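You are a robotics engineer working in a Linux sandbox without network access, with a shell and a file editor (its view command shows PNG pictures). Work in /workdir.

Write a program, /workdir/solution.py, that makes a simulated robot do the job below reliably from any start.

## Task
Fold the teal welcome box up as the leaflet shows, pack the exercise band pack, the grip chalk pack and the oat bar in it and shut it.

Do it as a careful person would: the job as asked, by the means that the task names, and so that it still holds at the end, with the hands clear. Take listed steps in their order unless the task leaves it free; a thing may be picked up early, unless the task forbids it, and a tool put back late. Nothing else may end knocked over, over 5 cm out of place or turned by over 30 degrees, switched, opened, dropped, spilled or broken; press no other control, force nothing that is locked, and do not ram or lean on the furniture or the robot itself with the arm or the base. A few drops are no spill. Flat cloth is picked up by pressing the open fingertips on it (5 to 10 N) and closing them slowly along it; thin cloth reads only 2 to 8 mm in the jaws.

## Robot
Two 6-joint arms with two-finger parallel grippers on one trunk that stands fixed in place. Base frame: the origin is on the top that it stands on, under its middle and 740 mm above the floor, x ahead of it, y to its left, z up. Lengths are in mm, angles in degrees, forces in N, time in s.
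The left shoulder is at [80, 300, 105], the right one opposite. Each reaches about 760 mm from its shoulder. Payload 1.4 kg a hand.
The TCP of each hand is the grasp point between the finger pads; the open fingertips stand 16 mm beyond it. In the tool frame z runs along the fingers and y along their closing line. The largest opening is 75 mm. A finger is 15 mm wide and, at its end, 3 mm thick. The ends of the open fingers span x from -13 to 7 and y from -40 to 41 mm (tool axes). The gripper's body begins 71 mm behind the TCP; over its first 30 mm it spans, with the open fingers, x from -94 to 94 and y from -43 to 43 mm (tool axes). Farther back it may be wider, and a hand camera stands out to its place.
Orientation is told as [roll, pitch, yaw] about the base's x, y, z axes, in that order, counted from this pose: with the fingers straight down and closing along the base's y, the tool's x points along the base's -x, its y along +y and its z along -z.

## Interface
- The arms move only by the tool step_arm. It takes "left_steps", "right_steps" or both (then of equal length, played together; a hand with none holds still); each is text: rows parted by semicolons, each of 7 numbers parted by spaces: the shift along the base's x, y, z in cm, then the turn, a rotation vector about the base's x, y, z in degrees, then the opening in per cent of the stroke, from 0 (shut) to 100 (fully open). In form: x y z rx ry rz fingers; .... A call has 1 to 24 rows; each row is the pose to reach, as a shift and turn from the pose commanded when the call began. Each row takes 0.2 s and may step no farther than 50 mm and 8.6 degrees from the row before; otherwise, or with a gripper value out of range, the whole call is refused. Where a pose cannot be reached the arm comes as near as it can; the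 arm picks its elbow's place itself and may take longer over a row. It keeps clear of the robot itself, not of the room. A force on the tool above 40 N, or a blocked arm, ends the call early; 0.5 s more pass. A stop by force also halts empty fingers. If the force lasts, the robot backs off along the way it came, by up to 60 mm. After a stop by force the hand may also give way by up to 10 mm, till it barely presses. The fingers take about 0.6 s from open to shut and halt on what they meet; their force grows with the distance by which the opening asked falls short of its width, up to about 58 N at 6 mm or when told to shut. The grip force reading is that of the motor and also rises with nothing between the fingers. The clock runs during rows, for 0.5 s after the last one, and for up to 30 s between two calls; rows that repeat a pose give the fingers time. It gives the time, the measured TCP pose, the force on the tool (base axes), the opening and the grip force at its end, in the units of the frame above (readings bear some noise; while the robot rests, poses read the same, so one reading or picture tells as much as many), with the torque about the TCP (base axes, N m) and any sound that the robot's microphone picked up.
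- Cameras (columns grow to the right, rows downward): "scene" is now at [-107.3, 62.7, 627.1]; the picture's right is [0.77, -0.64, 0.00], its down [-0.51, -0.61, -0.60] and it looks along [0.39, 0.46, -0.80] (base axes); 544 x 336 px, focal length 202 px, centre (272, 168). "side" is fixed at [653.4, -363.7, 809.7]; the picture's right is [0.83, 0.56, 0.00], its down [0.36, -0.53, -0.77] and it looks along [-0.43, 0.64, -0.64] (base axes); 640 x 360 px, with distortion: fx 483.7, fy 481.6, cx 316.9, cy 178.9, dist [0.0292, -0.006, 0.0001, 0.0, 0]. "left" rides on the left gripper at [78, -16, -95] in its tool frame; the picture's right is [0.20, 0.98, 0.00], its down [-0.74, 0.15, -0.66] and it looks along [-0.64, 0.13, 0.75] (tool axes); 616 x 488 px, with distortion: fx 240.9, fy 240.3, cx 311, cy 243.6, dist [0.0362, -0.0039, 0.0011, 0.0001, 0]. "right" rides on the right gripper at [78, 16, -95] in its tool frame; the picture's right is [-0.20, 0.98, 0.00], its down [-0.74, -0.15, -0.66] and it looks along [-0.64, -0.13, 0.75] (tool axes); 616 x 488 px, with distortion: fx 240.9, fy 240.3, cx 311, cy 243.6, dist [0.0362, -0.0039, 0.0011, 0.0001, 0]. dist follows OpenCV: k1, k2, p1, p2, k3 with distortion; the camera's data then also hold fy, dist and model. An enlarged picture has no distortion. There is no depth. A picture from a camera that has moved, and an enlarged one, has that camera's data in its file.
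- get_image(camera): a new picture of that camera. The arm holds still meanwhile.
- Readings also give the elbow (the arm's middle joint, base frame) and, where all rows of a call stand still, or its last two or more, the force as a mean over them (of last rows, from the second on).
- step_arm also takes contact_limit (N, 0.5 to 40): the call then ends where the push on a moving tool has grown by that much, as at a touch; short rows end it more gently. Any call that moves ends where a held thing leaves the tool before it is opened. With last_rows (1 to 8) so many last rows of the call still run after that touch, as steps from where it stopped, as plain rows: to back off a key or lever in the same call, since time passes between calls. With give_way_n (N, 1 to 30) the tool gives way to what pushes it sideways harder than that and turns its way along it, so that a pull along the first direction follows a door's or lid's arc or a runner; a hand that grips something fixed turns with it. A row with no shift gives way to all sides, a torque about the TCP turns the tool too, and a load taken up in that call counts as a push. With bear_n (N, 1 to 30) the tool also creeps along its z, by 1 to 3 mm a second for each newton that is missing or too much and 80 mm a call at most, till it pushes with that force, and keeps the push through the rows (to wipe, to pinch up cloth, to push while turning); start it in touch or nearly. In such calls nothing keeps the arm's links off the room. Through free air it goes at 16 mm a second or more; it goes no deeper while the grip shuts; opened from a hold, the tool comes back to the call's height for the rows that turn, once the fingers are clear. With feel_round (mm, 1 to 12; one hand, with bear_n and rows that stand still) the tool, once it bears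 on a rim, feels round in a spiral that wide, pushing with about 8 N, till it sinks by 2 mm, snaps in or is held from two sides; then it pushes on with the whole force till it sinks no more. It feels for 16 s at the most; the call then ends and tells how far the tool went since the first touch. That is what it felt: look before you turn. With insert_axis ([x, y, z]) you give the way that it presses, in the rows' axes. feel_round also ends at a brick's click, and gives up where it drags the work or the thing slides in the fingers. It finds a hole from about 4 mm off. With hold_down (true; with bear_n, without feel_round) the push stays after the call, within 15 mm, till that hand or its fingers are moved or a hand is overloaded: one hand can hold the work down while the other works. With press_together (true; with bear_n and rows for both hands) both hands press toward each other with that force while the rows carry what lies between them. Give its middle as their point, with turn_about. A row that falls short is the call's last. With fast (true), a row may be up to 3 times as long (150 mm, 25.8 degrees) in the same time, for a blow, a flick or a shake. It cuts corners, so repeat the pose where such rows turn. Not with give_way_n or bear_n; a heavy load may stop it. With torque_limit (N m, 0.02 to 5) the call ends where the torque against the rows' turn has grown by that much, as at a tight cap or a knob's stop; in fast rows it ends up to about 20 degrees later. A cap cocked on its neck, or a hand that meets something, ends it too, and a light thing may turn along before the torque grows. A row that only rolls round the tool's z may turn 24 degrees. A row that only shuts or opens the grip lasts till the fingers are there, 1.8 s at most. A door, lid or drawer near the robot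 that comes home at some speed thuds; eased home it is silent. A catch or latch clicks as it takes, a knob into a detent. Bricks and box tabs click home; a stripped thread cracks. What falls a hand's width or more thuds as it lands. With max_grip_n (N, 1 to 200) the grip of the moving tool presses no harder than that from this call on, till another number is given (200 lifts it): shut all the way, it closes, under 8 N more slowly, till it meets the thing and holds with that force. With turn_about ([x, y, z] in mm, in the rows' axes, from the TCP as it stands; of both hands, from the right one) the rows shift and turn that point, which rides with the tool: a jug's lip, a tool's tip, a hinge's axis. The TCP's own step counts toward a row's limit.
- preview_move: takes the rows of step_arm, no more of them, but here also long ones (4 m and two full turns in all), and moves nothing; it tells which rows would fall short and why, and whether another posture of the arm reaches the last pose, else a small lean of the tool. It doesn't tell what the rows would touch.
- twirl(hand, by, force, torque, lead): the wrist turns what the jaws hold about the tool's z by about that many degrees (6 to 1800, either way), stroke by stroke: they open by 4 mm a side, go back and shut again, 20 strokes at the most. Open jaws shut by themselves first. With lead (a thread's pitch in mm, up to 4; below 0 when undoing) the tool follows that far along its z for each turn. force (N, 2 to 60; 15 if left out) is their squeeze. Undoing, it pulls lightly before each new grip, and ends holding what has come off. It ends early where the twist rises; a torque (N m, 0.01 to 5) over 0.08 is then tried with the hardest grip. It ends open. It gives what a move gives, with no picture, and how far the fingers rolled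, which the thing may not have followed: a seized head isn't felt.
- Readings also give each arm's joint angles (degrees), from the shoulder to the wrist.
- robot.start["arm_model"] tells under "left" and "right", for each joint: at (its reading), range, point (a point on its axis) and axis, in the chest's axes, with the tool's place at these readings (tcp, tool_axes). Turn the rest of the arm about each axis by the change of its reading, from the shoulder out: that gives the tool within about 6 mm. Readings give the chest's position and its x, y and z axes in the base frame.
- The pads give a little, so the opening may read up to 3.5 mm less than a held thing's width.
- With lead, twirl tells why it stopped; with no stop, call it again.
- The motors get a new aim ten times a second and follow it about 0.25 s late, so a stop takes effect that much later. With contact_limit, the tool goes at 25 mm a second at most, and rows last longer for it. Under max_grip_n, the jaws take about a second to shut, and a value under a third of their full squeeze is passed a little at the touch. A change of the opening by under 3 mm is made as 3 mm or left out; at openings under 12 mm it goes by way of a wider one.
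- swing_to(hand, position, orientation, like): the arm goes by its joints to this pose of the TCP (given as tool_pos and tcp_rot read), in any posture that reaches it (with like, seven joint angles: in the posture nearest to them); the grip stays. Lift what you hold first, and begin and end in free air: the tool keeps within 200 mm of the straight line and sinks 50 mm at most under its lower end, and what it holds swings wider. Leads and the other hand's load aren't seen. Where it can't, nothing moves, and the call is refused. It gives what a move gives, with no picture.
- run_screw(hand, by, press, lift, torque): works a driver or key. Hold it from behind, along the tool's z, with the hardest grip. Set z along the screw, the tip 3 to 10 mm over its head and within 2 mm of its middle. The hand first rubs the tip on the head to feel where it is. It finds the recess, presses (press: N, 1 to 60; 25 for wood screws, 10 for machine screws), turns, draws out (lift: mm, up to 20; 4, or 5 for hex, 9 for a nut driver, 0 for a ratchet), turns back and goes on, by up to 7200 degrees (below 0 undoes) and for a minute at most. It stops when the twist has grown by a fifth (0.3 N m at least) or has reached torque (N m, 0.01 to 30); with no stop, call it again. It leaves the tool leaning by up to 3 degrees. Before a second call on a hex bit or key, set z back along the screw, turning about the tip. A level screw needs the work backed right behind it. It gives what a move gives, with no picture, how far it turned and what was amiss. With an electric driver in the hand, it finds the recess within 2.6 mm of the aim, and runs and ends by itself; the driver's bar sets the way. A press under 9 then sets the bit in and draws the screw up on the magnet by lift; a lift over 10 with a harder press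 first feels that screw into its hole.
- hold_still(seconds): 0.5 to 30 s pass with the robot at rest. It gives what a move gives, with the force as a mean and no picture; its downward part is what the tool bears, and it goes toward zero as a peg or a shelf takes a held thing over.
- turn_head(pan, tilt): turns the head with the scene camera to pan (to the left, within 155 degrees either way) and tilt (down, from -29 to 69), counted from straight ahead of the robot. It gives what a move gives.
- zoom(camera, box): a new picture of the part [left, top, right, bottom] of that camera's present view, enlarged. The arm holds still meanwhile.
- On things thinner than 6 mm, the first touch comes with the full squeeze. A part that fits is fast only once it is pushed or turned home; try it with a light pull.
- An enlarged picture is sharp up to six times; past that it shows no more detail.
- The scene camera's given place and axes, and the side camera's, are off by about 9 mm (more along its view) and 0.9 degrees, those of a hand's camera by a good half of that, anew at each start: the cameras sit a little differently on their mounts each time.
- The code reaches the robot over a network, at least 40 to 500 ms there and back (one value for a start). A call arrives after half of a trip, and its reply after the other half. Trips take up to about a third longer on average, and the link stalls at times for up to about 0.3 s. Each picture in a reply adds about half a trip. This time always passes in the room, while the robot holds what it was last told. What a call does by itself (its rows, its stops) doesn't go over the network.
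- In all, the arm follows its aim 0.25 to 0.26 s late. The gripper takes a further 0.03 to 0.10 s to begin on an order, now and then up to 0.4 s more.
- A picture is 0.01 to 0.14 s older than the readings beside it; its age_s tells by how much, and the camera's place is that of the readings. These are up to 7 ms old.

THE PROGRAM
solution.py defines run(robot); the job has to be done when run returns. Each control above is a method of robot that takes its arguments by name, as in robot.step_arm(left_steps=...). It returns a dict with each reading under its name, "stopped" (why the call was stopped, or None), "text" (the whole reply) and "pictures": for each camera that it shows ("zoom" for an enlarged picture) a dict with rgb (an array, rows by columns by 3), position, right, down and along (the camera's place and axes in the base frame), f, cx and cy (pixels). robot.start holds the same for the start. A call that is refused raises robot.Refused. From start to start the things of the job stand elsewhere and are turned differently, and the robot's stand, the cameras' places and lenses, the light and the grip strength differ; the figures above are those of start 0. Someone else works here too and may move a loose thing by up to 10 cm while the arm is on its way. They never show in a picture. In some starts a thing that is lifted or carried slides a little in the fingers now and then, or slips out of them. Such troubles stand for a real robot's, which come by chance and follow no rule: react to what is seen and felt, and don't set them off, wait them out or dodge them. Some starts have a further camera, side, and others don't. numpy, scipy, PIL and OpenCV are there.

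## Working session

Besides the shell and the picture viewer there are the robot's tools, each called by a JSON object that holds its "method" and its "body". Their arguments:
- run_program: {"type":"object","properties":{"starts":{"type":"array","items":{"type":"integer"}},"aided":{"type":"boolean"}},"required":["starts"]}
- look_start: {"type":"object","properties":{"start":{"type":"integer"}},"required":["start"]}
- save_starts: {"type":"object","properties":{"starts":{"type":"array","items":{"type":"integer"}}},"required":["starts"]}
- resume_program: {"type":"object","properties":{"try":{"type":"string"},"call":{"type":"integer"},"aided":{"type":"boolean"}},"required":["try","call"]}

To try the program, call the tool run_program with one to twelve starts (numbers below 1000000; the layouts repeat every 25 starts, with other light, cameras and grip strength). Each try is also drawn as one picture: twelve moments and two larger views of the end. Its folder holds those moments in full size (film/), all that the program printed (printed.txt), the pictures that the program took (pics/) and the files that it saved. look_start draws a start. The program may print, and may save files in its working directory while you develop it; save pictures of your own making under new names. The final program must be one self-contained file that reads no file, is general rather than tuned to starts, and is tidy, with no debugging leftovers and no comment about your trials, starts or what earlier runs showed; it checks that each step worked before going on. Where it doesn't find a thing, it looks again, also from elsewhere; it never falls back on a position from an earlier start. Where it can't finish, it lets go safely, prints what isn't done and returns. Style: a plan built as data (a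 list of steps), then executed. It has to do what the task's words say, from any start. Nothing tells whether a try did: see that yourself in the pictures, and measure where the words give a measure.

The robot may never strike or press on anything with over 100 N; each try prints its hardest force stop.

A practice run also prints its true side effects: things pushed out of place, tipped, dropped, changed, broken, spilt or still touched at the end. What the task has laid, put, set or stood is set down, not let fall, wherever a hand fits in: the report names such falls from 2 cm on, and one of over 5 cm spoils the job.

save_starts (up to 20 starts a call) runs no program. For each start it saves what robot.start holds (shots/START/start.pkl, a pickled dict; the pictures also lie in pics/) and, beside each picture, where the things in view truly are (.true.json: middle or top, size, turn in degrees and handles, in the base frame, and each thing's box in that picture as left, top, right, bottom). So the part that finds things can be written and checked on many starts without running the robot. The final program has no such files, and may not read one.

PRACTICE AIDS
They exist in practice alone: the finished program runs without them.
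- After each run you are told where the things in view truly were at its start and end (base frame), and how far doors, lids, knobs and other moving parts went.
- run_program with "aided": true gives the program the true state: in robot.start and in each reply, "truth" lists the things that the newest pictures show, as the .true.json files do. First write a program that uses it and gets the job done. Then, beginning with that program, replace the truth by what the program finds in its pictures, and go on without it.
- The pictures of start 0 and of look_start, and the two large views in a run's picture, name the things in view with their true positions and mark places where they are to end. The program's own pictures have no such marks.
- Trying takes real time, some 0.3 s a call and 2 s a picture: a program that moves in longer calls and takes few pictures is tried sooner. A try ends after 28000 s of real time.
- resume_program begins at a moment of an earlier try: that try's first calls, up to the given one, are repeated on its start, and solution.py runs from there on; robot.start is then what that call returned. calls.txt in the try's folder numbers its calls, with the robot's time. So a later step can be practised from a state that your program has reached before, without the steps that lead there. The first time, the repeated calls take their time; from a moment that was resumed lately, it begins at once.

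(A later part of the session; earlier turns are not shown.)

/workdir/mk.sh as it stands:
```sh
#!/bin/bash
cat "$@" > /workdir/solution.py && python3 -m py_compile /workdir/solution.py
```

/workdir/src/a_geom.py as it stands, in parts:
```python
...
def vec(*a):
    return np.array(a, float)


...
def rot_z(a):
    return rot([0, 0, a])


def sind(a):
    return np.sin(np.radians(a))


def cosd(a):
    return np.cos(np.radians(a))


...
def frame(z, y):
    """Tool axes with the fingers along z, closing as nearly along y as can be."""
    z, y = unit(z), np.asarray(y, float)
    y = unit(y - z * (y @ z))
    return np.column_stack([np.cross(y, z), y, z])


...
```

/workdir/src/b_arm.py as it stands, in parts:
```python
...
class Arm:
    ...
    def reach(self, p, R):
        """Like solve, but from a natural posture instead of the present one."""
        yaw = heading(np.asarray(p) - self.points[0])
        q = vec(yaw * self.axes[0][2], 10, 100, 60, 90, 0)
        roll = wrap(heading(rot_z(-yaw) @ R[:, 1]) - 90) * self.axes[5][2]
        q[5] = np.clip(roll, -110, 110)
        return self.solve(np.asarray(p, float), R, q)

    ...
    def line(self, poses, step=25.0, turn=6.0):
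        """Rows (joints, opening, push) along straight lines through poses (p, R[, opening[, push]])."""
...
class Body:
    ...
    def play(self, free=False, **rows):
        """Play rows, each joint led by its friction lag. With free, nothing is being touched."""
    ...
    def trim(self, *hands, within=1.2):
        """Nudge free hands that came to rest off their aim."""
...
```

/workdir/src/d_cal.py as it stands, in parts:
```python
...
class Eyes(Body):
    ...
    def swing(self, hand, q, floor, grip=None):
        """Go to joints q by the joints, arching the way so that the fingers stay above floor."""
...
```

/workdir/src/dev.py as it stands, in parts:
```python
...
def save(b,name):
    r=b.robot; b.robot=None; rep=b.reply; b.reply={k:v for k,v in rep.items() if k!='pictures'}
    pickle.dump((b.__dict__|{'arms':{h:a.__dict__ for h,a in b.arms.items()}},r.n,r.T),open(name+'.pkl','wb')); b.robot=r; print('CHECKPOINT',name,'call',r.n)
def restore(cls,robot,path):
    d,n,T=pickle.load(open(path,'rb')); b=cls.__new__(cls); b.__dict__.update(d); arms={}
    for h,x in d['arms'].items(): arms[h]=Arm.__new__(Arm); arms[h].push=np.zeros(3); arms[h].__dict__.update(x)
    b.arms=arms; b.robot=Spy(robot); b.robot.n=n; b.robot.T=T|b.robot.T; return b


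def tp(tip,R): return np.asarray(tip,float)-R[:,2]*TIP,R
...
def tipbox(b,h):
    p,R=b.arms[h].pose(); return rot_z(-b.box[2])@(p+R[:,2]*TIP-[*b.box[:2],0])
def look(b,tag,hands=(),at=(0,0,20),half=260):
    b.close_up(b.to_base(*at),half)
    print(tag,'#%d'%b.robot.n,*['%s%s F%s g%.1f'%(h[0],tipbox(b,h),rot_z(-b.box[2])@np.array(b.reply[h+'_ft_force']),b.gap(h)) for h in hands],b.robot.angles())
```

{"method": "resume_program", "body": {"try": "012_start0", "call": 55, "aided": true}}

```text
start 0: the program ran to its end; ended at 156 s after 54 calls; force stops 0; side effects: welcome is still touched; picture: runs/015_start0/film.png
truly, at the start (base frame, mm): teal welcome box middle [217.0, 220.0, 2.0], turned 87.0 degrees; exercise band pack middle [54.0, 572.0, 17.0], turned 91.0 degrees; teal welcome box inside top [213.0, 220.0, 3.0], turned 87.0 degrees; grip chalk pack middle [143.0, 567.0, 17.0], turned 87.0 degrees; oat bar middle [228.0, 563.0, 16.0], turned 84.0 degrees; teal welcome box right front ear middle [304.0, 323.0, 2.0], turned to -0.0 degrees (shut 90.0, open 0.0); teal welcome box front wall middle [299.0, 215.0, 2.0], turned to 0.0 degrees (shut 90.0, open 0.0); teal welcome box right outer wall middle [223.0, 337.0, 2.0], turned to -0.0 degrees (shut 90.0, open 0.0); teal welcome box right wall top middle [225.0, 369.0, 2.0], turned to 0.0 degrees (shut 90.0, open 0.0); teal welcome box right inner wall middle [227.0, 401.0, 2.0], turned to 0.0 degrees (shut 90.0, open 0.0); teal welcome box left front ear middle [292.0, 106.0, 2.0], turned to -0.0 degrees (shut 90.0, open 0.0); teal welcome box right back ear middle [141.0, 333.0, 2.0], turned to 0.0 degrees (shut 90.0, open 0.0); teal welcome box left outer wall middle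 [210.0, 102.0, 2.0], turned to -0.0 degrees (shut 90.0, open 0.0); teal welcome box back wall middle [133.0, 225.0, 2.0], turned to -0.0 degrees (shut 90.0, open 0.0); teal welcome box left wall top middle [208.0, 70.0, 2.0], turned to 0.0 degrees (shut 90.0, open 0.0); teal welcome box left inner wall middle [206.0, 38.0, 2.0], turned to 0.0 degrees (shut 90.0, open 0.0)
truly, at the end (base frame, mm): teal welcome box middle [227.0, 102.0, 2.0], turned 77.0 degrees; exercise band pack middle [54.0, 572.0, 17.0], turned 91.0 degrees; teal welcome box inside top [223.0, 103.0, 3.0], turned 77.0 degrees; grip chalk pack middle [143.0, 567.0, 17.0], turned 87.0 degrees; oat bar middle [228.0, 563.0, 16.0], turned 84.0 degrees; teal welcome box right outer wall middle [253.0, 216.0, 2.0], turned to 0.0 degrees (shut 90.0, open 0.0); teal welcome box left inner wall middle [185.0, -75.0, 2.0], turned to 0.8 degrees (shut 90.0, open 0.0); teal welcome box right wall top middle [261.0, 248.0, 2.0], turned to 0.0 degrees (shut 90.0, open 0.0); teal welcome box right back ear middle [172.0, 226.0, 2.0], turned to 0.0 degrees (shut 90.0, open 0.0); teal welcome box right front ear middle [331.0, 189.0, 2.0], turned to 0.2 degrees (shut 90.0, open 0.0); teal welcome box left wall top middle [193.0, -44.0, 2.0], turned to 0.6 degrees (shut 90.0, open 0.0); teal welcome box front wall middle [307.0, 83.0, 2.0], turned to 0.2 degrees (shut 90.0, open 0.0); teal welcome box back wall middle [146.0, 121.0, 2.0], turned to 0.0 degrees (shut 90.0, open 0.0); teal welcome box right inner wall middle [268.0, 279.0, 2.0], turned to 0.0 degrees (shut 90.0, open 0.0); teal welcome box left outer wall middle [200.0, -12.0, 2.0], turned to 0.0 degrees (shut 90.0, open 0.0); teal welcome box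 left back ear middle [122.0, 15.0, 2.0], turned to 0.3 degrees (shut 90.0, open 0.0)
truly, parts that move: teal welcome box right front ear turns from 90 (shut) to 0 (open) degrees: -0 at the start, -0 to 0.3 on the way, 0.2 at the end; teal welcome box front wall turns from 90 (shut) to 0 (open) degrees: 0 at the start, 0 to 0.2 on the way, 0.2 at the end; teal welcome box right outer wall turns from 90 (shut) to 0 (open) degrees: -0 at the start, -0 to -0 on the way, 0 at the end; teal welcome box right wall top turns from 90 (shut) to 0 (open) degrees: 0 at the start, 0 to 0 on the way, 0 at the end; teal welcome box right inner wall turns from 90 (shut) to 0 (open) degrees: 0 at the start, 0 to 0 on the way, 0 at the end; teal welcome box left front ear turns from 90 (shut) to 0 (open) degrees: -0 at the start, -0 to 0.2 on the way, 0.2 at the end; teal welcome box right back ear turns from 90 (shut) to 0 (open) degrees: 0 at the start, 0 to 0 on the way, 0 at the end; teal welcome box left outer wall turns from 90 (shut) to 0 (open) degrees: -0 at the start, -0 to 5.7 on the way, 0 at the end
A [ 33.4 -32.1 157.8  24.1  67.7  51.9] 0.02037807780140263
 down [  -0.8 -217.1    0.4] [0.0, -6.7, 12.0]
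 edge [   3.5 -207.8    0.9] [-0.5 -6.9 -0.1]
 up [   8.4 -200.5   13.8] [ 1.  -0.7 -1.8]
 lift #68 r[   8.8 -198.1   26.3] F[ 0.8 -0.3 -2.3] g0.0 box [226.0, 102.0, 2.0] 77.0 t0 
B [ 51.3  -4.8 129.8  51.2  90.6  63.5] 0.01468398690925543
 down [   2.8 -217.6   -0.5] [-0.6, -0.2, 8.9]
 edge [   5.7 -208.9   -0.5] [ 0.2 -6.4  0.5]
 up [   5.6 -208.4    7.7] [ 0.5 -2.8 -1.6]
 lift #78 r[   5.4 -207.    19.1] F[ 1.  -3.1 -2.6] g0.0 box [227.0, 102.0, 2.0] 77.0 t0 liw=3 low=6 lwt=4
C [ 48.5 -13.5 137.5  39.1  83.6  61.8] 0.03883063029748776
 down [  -2.1 -215.6    0.2] [-0.4, -0.1, 6.4]
 edge [   1.  -207.6    0.2] [-2.1 -6.6 -0.4]
 up [   0.6 -207.8    7.5] [-0.6 -2.4 -2.9]
 lift #88 r[   5.5 -173.8   31.8] F[ 0.3 -0.4 -1.5] g45.1 box [227.0, 102.0, 2.0] 77.0 t0 liw=1 lwt=1
D [ 60.2 -19.3 140.9  35.3  84.9 -16.1] 0.02805629272326233
 down [  -2.1 -217.8    1.3] [0.6, -2.7, 11.0]
 edge [   1.1 -212.5    2. ] [-0.4 -8.1 -0.1]
 up [   4.5 -195.5   16.7] [-0.7  0.7 -0.9]
 lift #98 r[   5.9 -189.9   27.8] F[ 0.6 -0.1 -1.8] g0.0 box [227.0, 102.0, 2.0] 77.0 t0 liw=1 lwt=1
E [ 46.6 -15.2 139.6  41.6  84.6  59.6] 0.06980116264486834
 down [  -1.  -219.9   -0.5] [0.8, -1.1, 8.0]
 edge [   4.8 -208.3   -0. ] [-0.3 -7.7  1.7]
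 up [   4.7 -208.     6.4] [ 0.8 -2.9 -1.7]
 lift #108 r[   4.3 -206.3   18. ] F[ 1.2 -3.1 -2.1] g0.0 box [227.0, 102.0, 2.0] 77.0 t0 liw=3 low=5 lwt=4
```

```bash
cd /workdir; cat > exp/e6.py <<'EOF'
def run(robot):
    b=restore(Eyes,robot,'/workdir/runs/012_start0/cal.pkl'); L=b.arms['left']; A=b.arms['right']
    B=rot_z(b.box[2]); P=b.to_base
    RL=frame(B@vec(0,-0.6,-1),B@vec(0,1,0)); 
    q,m=L.reach(*tp(P(0,60,25),RL))
    if m>1: RL=RL@rot_z(180); q,m=L.reach(*tp(P(0,60,25),RL))
    b.swing('left',q,40,0); b.trim('left')
    b.play(left=L.line([(*tp(P(0,60,3),RL),0),(*tp(P(0,60,2),RL),0,(0,0,-10))],step=10))
    def Rt(tilt): return frame(B@vec(0,sind(tilt),-cosd(tilt)),B@vec(0,1,0))
    flip=np.eye(3) if A.reach(*tp(P(0,-217,20),Rt(8)))[1]<1 else rot_z(180)
    T=lambda y,z,t=8: tp(P(0,y,z),Rt(t)@flip)
    b.swing('right',A.reach(*T(-217,15))[0],20,0); b.trim('right')
    b.play(right=A.line([(*T(-217,4),0),(*T(-217,0),0,(0,0,-2))],step=5)); z=tipbox(b,'right')[2]
    F=B@vec(0,3,0)
    b.play(right=A.line([(*T(-210,z+1),0,F),(*T(-210,z+6),0,F)],step=2)+[])
    b.play(right=A.line([(*T(-209,z+18),0,F)],step=3)); look(b,' lift',['right'])
    b.play(right=A.line([(*T(-203,z+35,20),0,F*0.7)],step=4)); look(b,' lift',['right'])
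    b.play(right=A.line([T(-180,z+45,35)],step=5)); look(b,' lift',['right'])
    b.play(right=A.line([T(-150,z+35,45)],step=8)); look(b,' in',['right'])
    def arc(a,r): return T(-88.3-r*cosd(a),r*sind(a),45)
    for a in (45,70,95,120,140):
        b.play(right=A.line([arc(a-12,45),arc(a,45)],step=10)); look(b,'a%d'%a,['right'])
        b.play(right=A.line([arc(k,45) for k in np.linspace(a,20,5)],step=10)); look(b,'  back',['right'])
    b.robot.hold_still(seconds=10); look(b,'wait')
EOF
./mk.sh src/a_geom.py src/b_arm.py src/c_vis.py src/d_cal.py src/dev.py exp/e6.py
```

```text
(no output)
```

{"method": "resume_program", "body": {"try": "012_start0", "call": 55, "aided": true}}

```text
start 0: the program ran to its end; ended at 143 s after 40 calls; force stops 0; side effects: welcome is still touched; picture: runs/016_start0/film.png
truly, at the start (base frame, mm): teal welcome box middle [217.0, 220.0, 2.0], turned 87.0 degrees; exercise band pack middle [54.0, 572.0, 17.0], turned 91.0 degrees; teal welcome box inside top [213.0, 220.0, 3.0], turned 87.0 degrees; grip chalk pack middle [143.0, 567.0, 17.0], turned 87.0 degrees; oat bar middle [228.0, 563.0, 16.0], turned 84.0 degrees; teal welcome box right front ear middle [304.0, 323.0, 2.0], turned to -0.0 degrees (shut 90.0, open 0.0); teal welcome box front wall middle [299.0, 215.0, 2.0], turned to 0.0 degrees (shut 90.0, open 0.0); teal welcome box right outer wall middle [223.0, 337.0, 2.0], turned to -0.0 degrees (shut 90.0, open 0.0); teal welcome box right wall top middle [225.0, 369.0, 2.0], turned to 0.0 degrees (shut 90.0, open 0.0); teal welcome box right inner wall middle [227.0, 401.0, 2.0], turned to 0.0 degrees (shut 90.0, open 0.0); teal welcome box left front ear middle [292.0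, 106.0, 2.0], turned to -0.0 degrees (shut 90.0, open 0.0); teal welcome box right back ear middle [141.0, 333.0, 2.0], turned to 0.0 degrees (shut 90.0, open 0.0); teal welcome box left outer wall middle [210.0, 102.0, 2.0], turned to -0.0 degrees (shut 90.0, open 0.0); teal welcome box back wall middle [133.0, 225.0, 2.0], turned to -0.0 degrees (shut 90.0, open 0.0); teal welcome box left wall top middle [208.0, 70.0, 2.0], turned to 0.0 degrees (shut 90.0, open 0.0); teal welcome box left inner wall middle [206.0, 38.0, 2.0], turned to 0.0 degrees (shut 90.0, open 0.0)
truly, at the end (base frame, mm): teal welcome box middle [226.0, 101.0, 2.0], turned 77.0 degrees; exercise band pack middle [54.0, 572.0, 17.0], turned 91.0 degrees; teal welcome box inside top [223.0, 102.0, 3.0], turned 77.0 degrees; grip chalk pack middle [143.0, 567.0, 17.0], turned 87.0 degrees; oat bar middle [228.0, 563.0, 16.0], turned 84.0 degrees; teal welcome box left wall top middle [192.0, -44.0, 2.0], turned to 0.9 degrees (shut 90.0, open 0.0); teal welcome box left outer wall middle [199.0, -13.0, 2.0], turned to 0.1 degrees (shut 90.0, open 0.0); teal welcome box left inner wall middle [185.0, -75.0, 3.0], turned to 1.1 degrees (shut 90.0, open 0.0); teal welcome box right outer wall middle [253.0, 216.0, 2.0], turned to 0.0 degrees (shut 90.0, open 0.0); teal welcome box right wall top middle [261.0, 247.0, 2.0], turned to 0.0 degrees (shut 90.0, open 0.0); teal welcome box right back ear middle [172.0, 226.0, 2.0], turned to 0.0 degrees (shut 90.0, open 0.0); teal welcome box left back ear middle [122.0, 14.0, 2.0], turned to 0.2 degrees (shut 90.0, open 0.0); teal welcome box right front ear middle [331.0, 188.0, 2.0], turned to 0.2 degrees (shut 90.0, open 0.0); teal welcome box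 left front ear middle [281.0, -23.0, 2.0], turned to 0.2 degrees (shut 90.0, open 0.0); teal welcome box back wall middle [145.0, 121.0, 2.0], turned to 0.0 degrees (shut 90.0, open 0.0); teal welcome box front wall middle [307.0, 83.0, 2.0], turned to 0.2 degrees (shut 90.0, open 0.0)
truly, parts that move: teal welcome box right front ear turns from 90 (shut) to 0 (open) degrees: -0 at the start, -0 to 0.3 on the way, 0.2 at the end; teal welcome box front wall turns from 90 (shut) to 0 (open) degrees: 0 at the start, 0 to 0.2 on the way, 0.2 at the end; teal welcome box right outer wall turns from 90 (shut) to 0 (open) degrees: -0 at the start, -0 to -0 on the way, 0 at the end; teal welcome box right wall top turns from 90 (shut) to 0 (open) degrees: 0 at the start, 0 to 0 on the way, 0 at the end; teal welcome box right inner wall turns from 90 (shut) to 0 (open) degrees: 0 at the start, 0 to 0 on the way, 0 at the end; teal welcome box left front ear turns from 90 (shut) to 0 (open) degrees: -0 at the start, -0 to 0.2 on the way, 0.2 at the end; teal welcome box right back ear turns from 90 (shut) to 0 (open) degrees: 0 at the start, 0 to 0 on the way, 0 at the end; teal welcome box left outer wall turns from 90 (shut) to 0 (open) degrees: -0 at the start, -0 to 1.6 on the way, 0.1 at the end
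 lift #67 r[   5.4 -194.4   23. ] F[ 1.2 -1.  -1.1] g0.0 box [226.0, 102.0, 2.0] 77.0 t0 liw=1 lwt=1
 lift #69 r[   3.9 -190.4   40.2] F[0.4 2.1 0.9] g0.0 box [226.0, 102.0, 2.0] 77.0 t0 liw=1 lwt=1
 lift #71 r[  -0.1 -180.    45.3] F[0.9 2.3 0.8] g0.0 box [226.0, 102.0, 2.0] 77.0 t0 liw=1 lwt=1
 in #73 r[  -2.2 -153.8   31.1] F[ 1.3 -0.5  1.2] g0.0 box [226.0, 102.0, 2.0] 77.0 t0 liw=1 lwt=1
a45 #75 r[   0.9 -121.    32.3] F[-0.4 -2.1  0.2] g0.0 box [226.0, 102.0, 2.0] 77.0 t0 liw=1 lwt=1
  back #77 r[  -1.7 -131.8   14.2] F[-0.8 -0.2  1.9] g0.0 box [226.0, 102.0, 2.0] 77.0 t0 liw=1 lwt=1
a70 #79 r[   0.9 -102.9   41.2] F[-0.7 -2.7 -0.6] g0.0 box [226.0, 102.0, 2.0] 77.0 t0 liw=1 lwt=1
  back #81 r[  -2.2 -132.2   14.2] F[-0.8  0.8  2.2] g0.0 box [226.0, 102.0, 2.0] 77.0 t0 liw=1 lwt=1
a95 #83 r[  2.1 -82.5  45.6] F[-0.1 -1.9 -0.2] g0.0 box [226.0, 102.0, 2.0] 77.0 t0 liw=1 lwt=1
  back #85 r[  -1.7 -132.7   13.5] F[-1.  -0.1  1.8] g0.0 box [226.0, 102.0, 2.0] 77.0 t0 liw=1 lwt=1
a120 #87 r[  3.1 -66.1  38. ] F[-1.8 -2.3  0.1] g0.0 box [226.0, 102.0, 2.0] 77.0 t0 liw=1 lwt=1
  back #89 r[  -1.1 -132.    13.5] F[0.2 0.4 1. ] g0.0 box [226.0, 102.0, 2.0] 77.0 t0 liw=1 lwt=1
a140 #91 r[  1.3 -54.5  26.4] F[-0.8 -2.5  0.4] g0.0 box [226.0, 102.0, 2.0] 77.0 t0 liw=1 lwt=1
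  back #93 r[  -0.9 -132.7   13.6] F[-0.6 -0.6  2.3] g0.0 box [226.0, 102.0, 2.0] 77.0 t0 liw=1 lwt=1
wait #95 box [226.0, 101.0, 2.0] 77.0 t0 liw=1 lwt=1
```

```bash
cd /workdir; python3 - <<'EOF'
s=open('exp/e6.py').read()
s=s.replace("T=lambda y,z,t=8","T=lambda y,z,t=4")
a=s.index("    F=B@vec(0,3,0)"); e=s.index("    def arc")
s=s[:a]+'''    F=B@vec(0,4,0)
    b.play(right=A.line([(*T(-210,z),0,F+[0,0,-2])],step=2)); look(b,' edge',['right'])
    b.play(right=A.line([(*T(-209,z+18),0,F)],step=4)); look(b,' lift',['right'])
    b.play(right=A.line([(*T(-203,z+35,20),0,F*0.7)],step=4)); look(b,' lift',['right'])
    b.play(right=A.line([T(-180,z+45,35)],step=5)); look(b,' lift',['right'])
    b.play(right=A.line([T(-150,z+35,45)],step=8)); look(b,' in',['right'])
'''+s[e:]
open('exp/e6.py','w').write(s)
EOF
./mk.sh src/a_geom.py src/b_arm.py src/c_vis.py src/d_cal.py src/dev.py exp/e6.py
```

```text
(no output)
```

{"method": "resume_program", "body": {"try": "012_start0", "call": 55, "aided": true}}

```text
start 0: the program ran to its end; ended at 144 s after 40 calls; force stops 2, the hardest at 40 N; side effects: none; picture: runs/017_start0/film.png
truly, at the start (base frame, mm): teal welcome box middle [217.0, 220.0, 2.0], turned 87.0 degrees; exercise band pack middle [54.0, 572.0, 17.0], turned 91.0 degrees; teal welcome box inside top [213.0, 220.0, 3.0], turned 87.0 degrees; grip chalk pack middle [143.0, 567.0, 17.0], turned 87.0 degrees; oat bar middle [228.0, 563.0, 16.0], turned 84.0 degrees; teal welcome box right front ear middle [304.0, 323.0, 2.0], turned to -0.0 degrees (shut 90.0, open 0.0); teal welcome box front wall middle [299.0, 215.0, 2.0], turned to 0.0 degrees (shut 90.0, open 0.0); teal welcome box right outer wall middle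 [223.0, 337.0, 2.0], turned to -0.0 degrees (shut 90.0, open 0.0); teal welcome box right wall top middle [225.0, 369.0, 2.0], turned to 0.0 degrees (shut 90.0, open 0.0); teal welcome box right inner wall middle [227.0, 401.0, 2.0], turned to 0.0 degrees (shut 90.0, open 0.0); teal welcome box left front ear middle [292.0, 106.0, 2.0], turned to -0.0 degrees (shut 90.0, open 0.0); teal welcome box right back ear middle [141.0, 333.0, 2.0], turned to 0.0 degrees (shut 90.0, open 0.0); teal welcome box left outer wall middle [210.0, 102.0, 2.0], turned to -0.0 degrees (shut 90.0, open 0.0); teal welcome box back wall middle [133.0, 225.0, 2.0], turned to -0.0 degrees (shut 90.0, open 0.0); teal welcome box left wall top middle [208.0, 70.0, 2.0], turned to 0.0 degrees (shut 90.0, open 0.0); teal welcome box left inner wall middle [206.0, 38.0, 2.0], turned to 0.0 degrees (shut 90.0, open 0.0)
truly, at the end (base frame, mm): teal welcome box middle [234.0, 141.0, 2.0], turned 77.0 degrees; exercise band pack middle [54.0, 572.0, 17.0], turned 91.0 degrees; teal welcome box inside top [231.0, 142.0, 3.0], turned 77.0 degrees; grip chalk pack middle [143.0, 567.0, 17.0], turned 87.0 degrees; oat bar middle [228.0, 563.0, 16.0], turned 84.0 degrees; teal welcome box left inner wall middle [193.0, -36.0, 2.0], turned to 0.7 degrees (shut 90.0, open 0.0); teal welcome box left wall top middle [200.0, -5.0, 2.0], turned to 0.5 degrees (shut 90.0, open 0.0); teal welcome box left outer wall middle [208.0, 27.0, 2.0], turned to 0.0 degrees (shut 90.0, open 0.0); teal welcome box right outer wall middle [261.0, 256.0, 2.0], turned to 0.1 degrees (shut 90.0, open 0.0); teal welcome box front wall middle [315.0, 122.0, 2.0], turned to 0.3 degrees (shut 90.0, open 0.0); teal welcome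 box back wall middle [154.0, 160.0, 2.0], turned to 0.0 degrees (shut 90.0, open 0.0); teal welcome box right front ear middle [339.0, 228.0, 2.0], turned to 0.3 degrees (shut 90.0, open 0.0); teal welcome box right back ear middle [180.0, 265.0, 2.0], turned to 0.2 degrees (shut 90.0, open 0.0); teal welcome box right wall top middle [269.0, 287.0, 2.0], turned to -0.0 degrees (shut 90.0, open 0.0); teal welcome box left back ear middle [130.0, 54.0, 2.0], turned to 0.4 degrees (shut 90.0, open 0.0); teal welcome box left front ear middle [289.0, 17.0, 2.0], turned to 0.4 degrees (shut 90.0, open 0.0)
truly, parts that move: teal welcome box right front ear turns from 90 (shut) to 0 (open) degrees: -0 at the start, -0 to 0.4 on the way, 0.3 at the end; teal welcome box front wall turns from 90 (shut) to 0 (open) degrees: 0 at the start, 0 to 0.4 on the way, 0.3 at the end; teal welcome box right outer wall turns from 90 (shut) to 0 (open) degrees: -0 at the start, -0 to 0.3 on the way, 0.1 at the end; teal welcome box right wall top turns from 90 (shut) to 0 (open) degrees: 0 at the start, 0 to 0 on the way, -0 at the end; teal welcome box right inner wall turns from 90 (shut) to 0 (open) degrees: 0 at the start, 0 to 0 on the way, -0 at the end; teal welcome box left front ear turns from 90 (shut) to 0 (open) degrees: -0 at the start, -0 to 0.4 on the way, 0.4 at the end; teal welcome box right back ear turns from 90 (shut) to 0 (open) degrees: 0 at the start, 0 to 0.2 on the way, 0.2 at the end; teal welcome box left outer wall turns from 90 (shut) to 0 (open) degrees: -0 at the start, -0 to 10.5 on the way, 0 at the end
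 edge #65 r[   0.4 -208.8   -0.6] F[ 0.3 -8.7  3.8] g0.0 box [227.0, 102.0, 2.0] 77.0 t0 
 lift #67 r[   0.3 -207.    17.2] F[ 1.2 -4.3 -1.7] g0.0 box [227.0, 102.0, 2.0] 77.0 t0 liw=4 low=4 lwt=4
 lift #69 r[   1.3 -202.8   35. ] F[ 1.  -1.   1.7] g0.0 box [227.0, 102.0, 2.0] 77.0 t0 liw=7 low=10 lwt=8
 lift #71 r[   0.5 -202.7   27.7] F[ 2.1 -4.3  2.2] g0.0 box [226.0, 102.0, 2.0] 77.0 t0 liw=10 low=5 lwt=10
STOP call 72 stopped in row 4 (right hand): the force on the tool passed its limit at 40 N (the reading
 in #73 r[  -7.1 -202.5    4.1] F[-0.9 -0.4  0.1] g0.0 box [227.0, 112.0, 2.0] 75.0 t0 liw=1 low=1 lwt=1
STOP call 74 stopped in row 8 (right hand): the force on the tool passed its limit at 40 N (the reading
a45 #75 r[  -7.  -176.8    3.7] F[0.3 1.7 0.2] g0.0 box [234.0, 141.0, 2.0] 77.0 t0 liw=1
  back #77 r[  -1.3 -141.4   11.4] F[-1.1 -0.2  1.9] g0.0 box [234.0, 141.0, 2.0] 77.0 t0 liw=1
a70 #79 r[   2.  -110.6   40.5] F[-1.  -3.9 -0.6] g0.0 box [234.0, 141.0, 2.0] 77.0 t0 liw=1
  back #81 r[  -1.9 -140.8   10.7] F[-1.2  0.2  1. ] g0.0 box [234.0, 141.0, 2.0] 77.0 t0 liw=1
a95 #83 r[  3.6 -90.5  44.1] F[-0.5 -2.4 -0.2] g0.0 box [234.0, 141.0, 2.0] 77.0 t0 liw=1
  back #85 r[  -1.  -142.5    9.5] F[-1.8  0.7  1.4] g0.0 box [234.0, 141.0, 2.0] 77.0 t0 liw=1
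a120 #87 r[  0.8 -75.9  33.5] F[-0.6 -2.9 -0.2] g0.0 box [234.0, 141.0, 2.0] 77.0 t0 liw=1
  back #89 r[  -1.8 -142.5    9.4] F[-1.3  0.4  1.4] g0.0 box [234.0, 141.0, 2.0] 77.0 t0 liw=1
a140 #91 r[  1.1 -64.7  22.7] F[ 0.2 -2.3 -0.5] g0.0 box [234.0, 141.0, 2.0] 77.0 t0 liw=1
  back #93 r[  -2.4 -140.9    8.6] F[0.3 0.1 1.5] g0.0 box [234.0, 141.0, 2.0] 77.0 t0 liw=1
wait #95 box [234.0, 141.0, 2.0] 77.0 t0 liw=1
```

```bash
cd /workdir; python3 - <<'EOF'
s=open('exp/e6.py').read()
a=s.index("    b.play(right=A.line([(*T(-203,z+35,20)")
s=s[:a]+'''    def pol(a,r,t,f): return (*T(-88.3-r*cosd(a),1.5+r*sind(a),t),0,B@vec(0,cosd(a),-sind(a))*f)
    for a,r in ((20,119),(32,118),(45,117),(60,116)):
        b.play(right=A.line([pol(a-6,r,10,3),pol(a,r,10,3)],step=5)); look(b,'a%d'%a,['right'])
    b.play(right=A.line([pol(60,140,10,0)[:2],T(-250,80,30)])); look(b,'free',['right'])
    b.robot.hold_still(seconds=10); look(b,'wait'); save(b,'up')
'''
open('exp/e6.py','w').write(s)
EOF
./mk.sh src/a_geom.py src/b_arm.py src/c_vis.py src/d_cal.py src/dev.py exp/e6.py
```

```text
(no output)
```

{"method": "resume_program", "body": {"try": "012_start0", "call": 55, "aided": true}}

```text
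start 0: the program ran to its end; ended at 125 s after 25 calls; force stops 0; side effects: welcome is still touched; picture: runs/018_start0/film.png
truly, at the start (base frame, mm): teal welcome box middle [217.0, 220.0, 2.0], turned 87.0 degrees; exercise band pack middle [54.0, 572.0, 17.0], turned 91.0 degrees; teal welcome box inside top [213.0, 220.0, 3.0], turned 87.0 degrees; grip chalk pack middle [143.0, 567.0, 17.0], turned 87.0 degrees; oat bar middle [228.0, 563.0, 16.0], turned 84.0 degrees; teal welcome box right front ear middle [304.0, 323.0, 2.0], turned to -0.0 degrees (shut 90.0, open 0.0); teal welcome box front wall middle [299.0, 215.0, 2.0], turned to 0.0 degrees (shut 90.0, open 0.0); teal welcome box right outer wall middle [223.0, 337.0, 2.0], turned to -0.0 degrees (shut 90.0, open 0.0); teal welcome box right wall top middle [225.0, 369.0, 2.0], turned to 0.0 degrees (shut 90.0, open 0.0); teal welcome box right inner wall middle [227.0, 401.0, 2.0], turned to 0.0 degrees (shut 90.0, open 0.0); teal welcome box left front ear middle [292.0, 106.0, 2.0], turned to -0.0 degrees (shut 90.0, open 0.0); teal welcome box right back ear middle [141.0, 333.0, 2.0], turned to 0.0 degrees (shut 90.0, open 0.0); teal welcome box left outer wall middle [210.0, 102.0, 2.0], turned to -0.0 degrees (shut 90.0, open 0.0); teal welcome box back wall middle [133.0, 225.0, 2.0], turned to -0.0 degrees (shut 90.0, open 0.0); teal welcome box left wall top middle [208.0, 70.0, 2.0], turned to 0.0 degrees (shut 90.0, open 0.0); teal welcome box left inner wall middle [206.0, 38.0, 2.0], turned to 0.0 degrees (shut 90.0, open 0.0)
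truly, at the end (base frame, mm): teal welcome box middle [226.0, 102.0, 2.0], turned 77.0 degrees; exercise band pack middle [54.0, 572.0, 17.0], turned 91.0 degrees; teal welcome box inside top [223.0, 103.0, 3.0], turned 77.0 degrees; grip chalk pack middle [143.0, 567.0, 17.0], turned 87.0 degrees; oat bar middle [228.0, 563.0, 16.0], turned 84.0 degrees; teal welcome box right outer wall middle [253.0, 216.0, 2.0], turned to 0.0 degrees (shut 90.0, open 0.0); teal welcome box right wall top middle [261.0, 248.0, 2.0], turned to 0.0 degrees (shut 90.0, open 0.0); teal welcome box right back ear middle [172.0, 226.0, 2.0], turned to 0.0 degrees (shut 90.0, open 0.0); teal welcome box right front ear middle [331.0, 189.0, 2.0], turned to 0.3 degrees (shut 90.0, open 0.0); teal welcome box left inner wall middle [186.0, -72.0, 25.0], turned to -0.3 degrees (shut 90.0, open 0.0); teal welcome box back wall middle [146.0, 121.0, 2.0], turned to 0.0 degrees (shut 90.0, open 0.0); teal welcome box front wall middle [307.0, 83.0, 2.0], turned to 0.2 degrees (shut 90.0, open 0.0); teal welcome box right inner wall middle [268.0, 279.0, 2.0], turned to 0.0 degrees (shut 90.0, open 0.0); teal welcome box left wall top middle [193.0, -42.0, 17.0], turned to -0.6 degrees (shut 90.0, open 0.0); teal welcome box left outer wall middle [200.0, -12.0, 9.0], turned to 14.8 degrees (shut 90.0, open 0.0); teal welcome box right lid wing middle [88.0, 235.0, 2.0], turned to 0.3 degrees (shut 90.0, open 0.0)
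truly, parts that move: teal welcome box right front ear turns from 90 (shut) to 0 (open) degrees: -0 at the start, -0 to 0.3 on the way, 0.3 at the end; teal welcome box front wall turns from 90 (shut) to 0 (open) degrees: 0 at the start, 0 to 0.2 on the way, 0.2 at the end; teal welcome box right outer wall turns from 90 (shut) to 0 (open) degrees: -0 at the start, -0 to -0 on the way, 0 at the end; teal welcome box right wall top turns from 90 (shut) to 0 (open) degrees: 0 at the start, 0 to 0 on the way, 0 at the end; teal welcome box right inner wall turns from 90 (shut) to 0 (open) degrees: 0 at the start, 0 to 0 on the way, 0 at the end; teal welcome box left front ear turns from 90 (shut) to 0 (open) degrees: -0 at the start, -0 to 0.2 on the way, 0.2 at the end; teal welcome box right back ear turns from 90 (shut) to 0 (open) degrees: 0 at the start, 0 to 0 on the way, 0 at the end; teal welcome box left outer wall turns from 90 (shut) to 0 (open) degrees: -0 at the start, -0 to 43.6 on the way, 14.8 at the end
 edge #66 r[   1.3 -208.5   -0.4] F[-0.  -7.5  2.3] g0.0 box [226.0, 102.0, 2.0] 77.0 t0 
 lift #68 r[   0.9 -207.2   17. ] F[ 0.1 -3.3 -2.4] g0.0 box [227.0, 102.0, 2.0] 77.0 t0 liw=3 low=5 lwt=4
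a20 #70 r[   0.5 -200.6   40.8] F[ 0.9 -2.4 -1.5] g0.0 box [227.0, 102.0, 2.0] 77.0 t0 liw=8 low=12 lwt=9
a32 #72 r[   0.5 -189.4   62. ] F[-0.7 -3.9 -1.5] g0.0 box [227.0, 102.0, 2.0] 77.0 t0 liw=11 low=21 lwt=12
a45 #74 r[  -0.  -175.2   80.7] F[ 0.  -4.7 -1. ] g0.0 box [227.0, 102.0, 2.0] 77.0 t0 liw=11 low=32 lwt=12
a60 #76 r[  -0.2 -156.8   97.2] F[-0.2 -4.9  0.2] g0.0 box [227.0, 102.0, 2.0] 77.0 t0 liw=11 low=44 lwt=12
free #78 r[   2.1 -252.2   77.4] F[0.1 0.9 1.8] g0.0 box [227.0, 102.0, 2.0] 77.0 t0 low=15 lwt=-1
wait #80 box [226.0, 102.0, 2.0] 77.0 t0 low=15 lwt=-1
CHECKPOINT up call 80
```

```bash
cd /workdir; cat > exp/e7.py <<'EOF'
def run(robot):
    b=restore(Eyes,robot,'/workdir/runs/018_start0/up.pkl'); L=b.arms['left']; A=b.arms['right']
    B=rot_z(b.box[2]); P=b.to_base
    def Rt(tilt): return frame(B@vec(0,sind(tilt),-cosd(tilt)),B@vec(0,1,0))
    flip=np.eye(3) if A.reach(*tp(P(0,-217,20),Rt(8)))[1]<1 else rot_z(180)
    T=lambda y,z,t=4: tp(P(0,y,z),Rt(t)@flip)
    b.play(right=A.line([T(-240,14,45),T(-170,12,45),T(-140,14,45)],step=12)); look(b,'under',['right'])
    def arc(a,r): return T(-88.3-r*cosd(a),r*sind(a),45)
    for a in (50,75,100,125,150):
        b.play(right=A.line([arc(k,47) for k in np.linspace(20,a,6)],step=12)); look(b,'a%d'%a,['right'])
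        b.play(right=A.line([arc(k,47) for k in np.linspace(a,15,6)],step=15)); look(b,'  back',['right'])
    b.robot.hold_still(seconds=20); look(b,'wait');  b.robot.hold_still(seconds=30); look(b,'wait'); save(b,'up')
EOF
./mk.sh src/a_geom.py src/b_arm.py src/c_vis.py src/d_cal.py src/dev.py exp/e7.py
```

```text
(no output)
```

{"method": "resume_program", "body": {"try": "018_start0", "call": 80, "aided": true}}

```text
start 0: the program ran to its end; ended at 205 s after 26 calls; force stops 2, the hardest at 40 N; side effects: welcome is still touched; picture: runs/019_start0/film.png
truly, at the start (base frame, mm): teal welcome box middle [217.0, 220.0, 2.0], turned 87.0 degrees; exercise band pack middle [54.0, 572.0, 17.0], turned 91.0 degrees; teal welcome box inside top [213.0, 220.0, 3.0], turned 87.0 degrees; grip chalk pack middle [143.0, 567.0, 17.0], turned 87.0 degrees; oat bar middle [228.0, 563.0, 16.0], turned 84.0 degrees; teal welcome box right front ear middle [304.0, 323.0, 2.0], turned to -0.0 degrees (shut 90.0, open 0.0); teal welcome box front wall middle [299.0, 215.0, 2.0], turned to 0.0 degrees (shut 90.0, open 0.0); teal welcome box right outer wall middle [223.0, 337.0, 2.0], turned to -0.0 degrees (shut 90.0, open 0.0); teal welcome box right wall top middle [225.0, 369.0, 2.0], turned to 0.0 degrees (shut 90.0, open 0.0); teal welcome box right inner wall middle [227.0, 401.0, 2.0], turned to 0.0 degrees (shut 90.0, open 0.0); teal welcome box left front ear middle [292.0, 106.0, 2.0], turned to -0.0 degrees (shut 90.0, open 0.0); teal welcome box right back ear middle [141.0, 333.0, 2.0], turned to 0.0 degrees (shut 90.0, open 0.0); teal welcome box left outer wall middle [210.0, 102.0, 2.0], turned to -0.0 degrees (shut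 90.0, open 0.0); teal welcome box back wall middle [133.0, 225.0, 2.0], turned to -0.0 degrees (shut 90.0, open 0.0); teal welcome box left wall top middle [208.0, 70.0, 2.0], turned to 0.0 degrees (shut 90.0, open 0.0); teal welcome box left inner wall middle [206.0, 38.0, 2.0], turned to 0.0 degrees (shut 90.0, open 0.0)
truly, at the end (base frame, mm): teal welcome box middle [245.0, 224.0, 2.0], turned 80.0 degrees; exercise band pack middle [54.0, 572.0, 17.0], turned 91.0 degrees; teal welcome box inside top [241.0, 225.0, 3.0], turned 80.0 degrees; grip chalk pack middle [143.0, 567.0, 17.0], turned 87.0 degrees; oat bar middle [228.0, 563.0, 16.0], turned 84.0 degrees; teal welcome box left outer wall middle [225.0, 109.0, 9.0], turned to 14.4 degrees (shut 90.0, open 0.0); teal welcome box front wall middle [327.0, 210.0, 2.0], turned to 0.3 degrees (shut 90.0, open 0.0); teal welcome box left inner wall middle [214.0, 47.0, 18.0], turned to -7.5 degrees (shut 90.0, open 0.0); teal welcome box left wall top middle [219.0, 78.0, 16.0], turned to -5.8 degrees (shut 90.0, open 0.0); teal welcome box left front ear middle [307.0, 103.0, 2.0], turned to 0.3 degrees (shut 90.0, open 0.0); teal welcome box back wall middle [163.0, 239.0, 2.0], turned to -0.0 degrees (shut 90.0, open 0.0); teal welcome box left back ear middle [146.0, 131.0, 2.0], turned to 0.4 degrees (shut 90.0, open 0.0); teal welcome box right outer wall middle [266.0, 340.0, 2.0], turned to -0.0 degrees (shut 90.0, open 0.0); teal welcome box left lid wing middle [66.0, 156.0, 2.0], turned to 0.2 degrees (shut 90.0, open 0.0); teal welcome box lid middle [83.0, 253.0, 2.0], turned to -0.0 degrees (shut 90.0, open 0.0); teal welcome box right front ear middle [344.0, 317.0, 2.0], turned to 0.2 degrees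 (shut 90.0, open 0.0)
truly, parts that move: teal welcome box right front ear turns from 90 (shut) to 0 (open) degrees: -0 at the start, -0 to 0.3 on the way, 0.2 at the end; teal welcome box front wall turns from 90 (shut) to 0 (open) degrees: 0 at the start, 0 to 0.3 on the way, 0.3 at the end; teal welcome box right outer wall turns from 90 (shut) to 0 (open) degrees: -0 at the start, -0 to 0.1 on the way, -0 at the end; teal welcome box right wall top turns from 90 (shut) to 0 (open) degrees: 0 at the start, -0.1 to 0 on the way, 0 at the end; teal welcome box right inner wall turns from 90 (shut) to 0 (open) degrees: 0 at the start, 0 to 0 on the way, -0 at the end; teal welcome box left front ear turns from 90 (shut) to 0 (open) degrees: -0 at the start, -0 to 0.4 on the way, 0.3 at the end; teal welcome box right back ear turns from 90 (shut) to 0 (open) degrees: 0 at the start, 0 to 0.3 on the way, 0.3 at the end; teal welcome box left outer wall turns from 90 (shut) to 0 (open) degrees: -0 at the start, -0 to 43.6 on the way, 14.4 at the end
STOP call 81 stopped in row 14 (right hand): the force on the tool passed its limit at 40 N (the readin
under #82 r[  -3.  -191.9    2.9] F[1.1 0.7 1.5] g0.0 box [227.0, 102.0, 2.0] 77.0 t0 liw=-16 low=26 lwt=-13
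STOP call 83 stopped in row 3 (right hand): the force on the tool passed its limit at 40 N (the reading
a50 #84 r[  -1.9 -190.5    2.5] F[ 1.1 -0.7  1.7] g0.0 box [227.0, 104.0, 2.0] 77.0 t0 liw=-17 low=26 lwt=-14
  back #86 r[   0.  -139.5    6.2] F[-0.3 -1.5  2.6] g0.0 box [231.0, 156.0, 2.0] 80.0 t0 liw=-8 low=21 lwt=-7
a75 #88 r[   0.3 -103.7   40.8] F[-0.8 -2.9  0.2] g0.0 box [233.0, 164.0, 2.0] 81.0 t0 liw=-1 low=38
  back #90 r[  -1.7 -137.4    8.3] F[-1.2  0.6  1.4] g0.0 box [233.0, 165.0, 2.0] 81.0 t0 liw=-5 low=18 lwt=-4
a100 #92 r[  0.5 -83.6  41.9] F[ 0.2 -4.4  0.2] g0.0 box [236.0, 184.0, 2.0] 82.0 t0 liw=-1 low=38
  back #94 r[  -2.4 -137.3    7.3] F[-1.1  1.1  0.5] g0.0 box [237.0, 184.0, 2.0] 82.0 t0 liw=-5 low=18 lwt=-4
a125 #96 r[ -4.3 -85.3  15.3] F[-1.2 -7.8 -0.3] g0.0 box [244.0, 218.0, 1.0] 80.0 t0 liw=-19 low=26 lwt=-16
  back #98 r[  -2.2 -136.1    8.9] F[-1.4 -0.2  1.9] g0.0 box [245.0, 224.0, 2.0] 80.0 t0 liw=-8 low=18 lwt=-6
a150 #100 r[  1.9 -49.3  21.6] F[-1.  -2.6  0.4] g0.0 box [245.0, 224.0, 2.0] 80.0 t0 liw=-8 low=14 lwt=-6
  back #102 r[  -1.9 -137.3    8.2] F[-0.7  0.3  2.3] g0.0 box [245.0, 224.0, 2.0] 80.0 t0 liw=-8 low=14 lwt=-6
wait #104 box [245.0, 224.0, 2.0] 80.0 t0 liw=-8 low=14 lwt=-6
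wait #106 box [245.0, 224.0, 2.0] 80.0 t0 liw=-8 low=14 lwt=-6
CHECKPOINT up call 106
```

```bash
cd /workdir; cat > exp/e7.py <<'EOF'
def run(robot):
    b=restore(Eyes,robot,'/workdir/runs/018_start0/up.pkl'); L=b.arms['left']; A=b.arms['right']
    B=rot_z(b.box[2]); P=b.to_base
    def Rt(tilt): return frame(B@vec(0,sind(tilt),-cosd(tilt)),B@vec(0,1,0))
    flip=np.eye(3) if A.reach(*tp(P(0,-217,20),Rt(8)))[1]<1 else rot_z(180)
    T=lambda y,z,t=4: tp(P(0,y,z),Rt(t)@flip)
    def arc(a,r): return T(-88.3-r*cosd(a),r*sind(a),48)
    b.play(right=A.line([T(-240,14,48),arc(7,106)],step=12)); look(b,'under',['right'])
    b.play(right=A.line([arc(k,104) for k in np.linspace(7,85,8)],step=12)); look(b,'a85',['right'])
    b.play(right=A.line([arc(k,104) for k in np.linspace(85,25,6)],step=15)); look(b,'  back',['right'])
    b.play(right=A.line([arc(k,104) for k in np.linspace(25,110,8)],step=12)); look(b,'a110',['right'])
    b.play(right=A.line([arc(k,104) for k in np.linspace(110,40,6)],step=15)); look(b,'  back',['right'])
    b.play(right=A.line([arc(40,47)],step=15))
    for a in (100,125,150):
        b.play(right=A.line([arc(k,47) for k in np.linspace(40,a,6)],step=12)); look(b,'a%d'%a,['right'])
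        b.play(right=A.line([arc(k,47) for k in np.linspace(a,40,6)],step=15)); look(b,'  back',['right'])
    b.robot.hold_still(seconds=20); look(b,'wait');  b.robot.hold_still(seconds=30); look(b,'wait'); save(b,'up')
EOF
./mk.sh src/a_geom.py src/b_arm.py src/c_vis.py src/d_cal.py src/dev.py exp/e7.py
```

```text
(no output)
```

{"method": "resume_program", "body": {"try": "018_start0", "call": 80, "aided": true}}

```text
start 0: the program ran to its end; ended at 209 s after 27 calls; force stops 0; side effects: welcome is still touched; picture: runs/020_start0/film.png
truly, at the start (base frame, mm): teal welcome box middle [217.0, 220.0, 2.0], turned 87.0 degrees; exercise band pack middle [54.0, 572.0, 17.0], turned 91.0 degrees; teal welcome box inside top [213.0, 220.0, 3.0], turned 87.0 degrees; grip chalk pack middle [143.0, 567.0, 17.0], turned 87.0 degrees; oat bar middle [228.0, 563.0, 16.0], turned 84.0 degrees; teal welcome box right front ear middle [304.0, 323.0, 2.0], turned to -0.0 degrees (shut 90.0, open 0.0); teal welcome box front wall middle [299.0, 215.0, 2.0], turned to 0.0 degrees (shut 90.0, open 0.0); teal welcome box right outer wall middle [223.0, 337.0, 2.0], turned to -0.0 degrees (shut 90.0, open 0.0); teal welcome box right wall top middle [225.0, 369.0, 2.0], turned to 0.0 degrees (shut 90.0, open 0.0); teal welcome box right inner wall middle [227.0, 401.0, 2.0], turned to 0.0 degrees (shut 90.0, open 0.0); teal welcome box left front ear middle [292.0, 106.0, 2.0], turned to -0.0 degrees (shut 90.0, open 0.0); teal welcome box right back ear middle [141.0, 333.0, 2.0], turned to 0.0 degrees (shut 90.0, open 0.0); teal welcome box left outer wall middle [210.0, 102.0, 2.0], turned to -0.0 degrees (shut 90.0, open 0.0);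 teal welcome box back wall middle [133.0, 225.0, 2.0], turned to -0.0 degrees (shut 90.0, open 0.0); teal welcome box left wall top middle [208.0, 70.0, 2.0], turned to 0.0 degrees (shut 90.0, open 0.0); teal welcome box left inner wall middle [206.0, 38.0, 2.0], turned to 0.0 degrees (shut 90.0, open 0.0)
truly, at the end (base frame, mm): teal welcome box middle [226.0, 101.0, 2.0], turned 77.0 degrees; exercise band pack middle [54.0, 572.0, 17.0], turned 91.0 degrees; teal welcome box inside top [222.0, 102.0, 3.0], turned 77.0 degrees; grip chalk pack middle [143.0, 567.0, 17.0], turned 87.0 degrees; oat bar middle [228.0, 563.0, 16.0], turned 84.0 degrees; teal welcome box left wall top middle [202.0, -2.0, 60.0], turned to 1.1 degrees (shut 90.0, open 0.0); teal welcome box left outer wall middle [204.0, 7.0, 29.0], turned to 72.9 degrees (shut 90.0, open 0.0); teal welcome box right outer wall middle [253.0, 216.0, 2.0], turned to 0.1 degrees (shut 90.0, open 0.0); teal welcome box left inner wall middle [200.0, -10.0, 91.0], turned to 1.1 degrees (shut 90.0, open 0.0); teal welcome box right wall top middle [261.0, 247.0, 2.0], turned to 0.0 degrees (shut 90.0, open 0.0); teal welcome box right back ear middle [172.0, 226.0, 2.0], turned to 0.1 degrees (shut 90.0, open 0.0); teal welcome box right front ear middle [331.0, 188.0, 2.0], turned to 0.2 degrees (shut 90.0, open 0.0); teal welcome box left back ear middle [122.0, 14.0, 2.0], turned to 0.2 degrees (shut 90.0, open 0.0); teal welcome box left front ear middle [281.0, -23.0, 2.0], turned to 0.2 degrees (shut 90.0, open 0.0); teal welcome box back wall middle [145.0, 120.0, 2.0], turned to 0.0 degrees (shut 90.0, open 0.0); teal welcome box front wall middle [307.0, 82.0, 2.0], turned to 0.0 degrees (shut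 90.0, open 0.0)
truly, parts that move: teal welcome box right front ear turns from 90 (shut) to 0 (open) degrees: -0 at the start, -0 to 0.3 on the way, 0.2 at the end; teal welcome box front wall turns from 90 (shut) to 0 (open) degrees: 0 at the start, 0 to 0.2 on the way, 0 at the end; teal welcome box right outer wall turns from 90 (shut) to 0 (open) degrees: -0 at the start, -0 to 0.1 on the way, 0.1 at the end; teal welcome box right wall top turns from 90 (shut) to 0 (open) degrees: 0 at the start, 0 to 0 on the way, 0 at the end; teal welcome box right inner wall turns from 90 (shut) to 0 (open) degrees: 0 at the start, 0 to 0 on the way, 0 at the end; teal welcome box left front ear turns from 90 (shut) to 0 (open) degrees: -0 at the start, -0 to 0.2 on the way, 0.2 at the end; teal welcome box right back ear turns from 90 (shut) to 0 (open) degrees: 0 at the start, 0 to 0.1 on the way, 0.1 at the end; teal welcome box left outer wall turns from 90 (shut) to 0 (open) degrees: -0 at the start, -0 to 141.8 on the way, 72.9 at the end
under #82 r[  -1.8 -194.2   12.5] F[-1.4 -2.3 -0.8] g0.0 box [226.0, 102.0, 2.0] 77.0 t0 low=15
a85 #84 r[  -0.9 -100.2   98.4] F[-0.6 -2.7 -1.1] g0.0 box [226.0, 102.0, 2.0] 77.0 t0 liw=5 low=79 lwt=6
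  back #86 r[  -0.4 -184.4   42.5] F[-0.2  1.8  1.4] g0.0 box [226.0, 102.0, 2.0] 77.0 t0 liw=1 low=37 lwt=1
a110 #88 r[ -0.4 -55.3  95. ] F[-0.7 -2.5  0. ] g0.0 box [226.0, 102.0, 2.0] 77.0 t0 liw=3 low=107 lwt=4
  back #90 r[  -0.4 -168.3   65. ] F[0.5 1.8 0.7] g0.0 box [226.0, 102.0, 2.0] 77.0 t0 liw=1 low=52 lwt=1
a100 #93 r[ -0.3 -83.2  41.6] F[ 0.  -2.2  0.2] g0.0 box [226.0, 102.0, 2.0] 77.0 t0 liw=1 low=98 lwt=1
  back #95 r[  -0.9 -125.8   28.7] F[1.2 1.6 0.2] g0.0 box [226.0, 102.0, 2.0] 77.0 t0 liw=1 low=52 lwt=1
a125 #97 r[ -0.7 -64.7  34.2] F[-1.1 -3.2  1.4] g0.0 box [226.0, 102.0, 2.0] 77.0 t0 liw=1 low=126 lwt=1
  back #99 r[  -2.2 -125.6   26.8] F[ 0.5  3.1 -0.8] g0.0 box [226.0, 102.0, 2.0] 77.0 t0 liw=1 low=63 lwt=1
a150 #101 r[  1.1 -52.3  29.4] F[  1.3 -16.8  11.3] g0.0 box [226.0, 102.0, 2.0] 77.0 t0 liw=1 low=142 lwt=1
  back #103 r[  -1.5 -126.5   28. ] F[ 0.7  2.4 -0.1] g0.0 box [226.0, 102.0, 2.0] 77.0 t0 liw=1 low=73 lwt=1
wait #105 box [226.0, 101.0, 2.0] 77.0 t0 liw=1 low=73 lwt=1
wait #107 box [226.0, 101.0, 2.0] 77.0 t0 liw=1 low=73 lwt=1
CHECKPOINT up call 107
```

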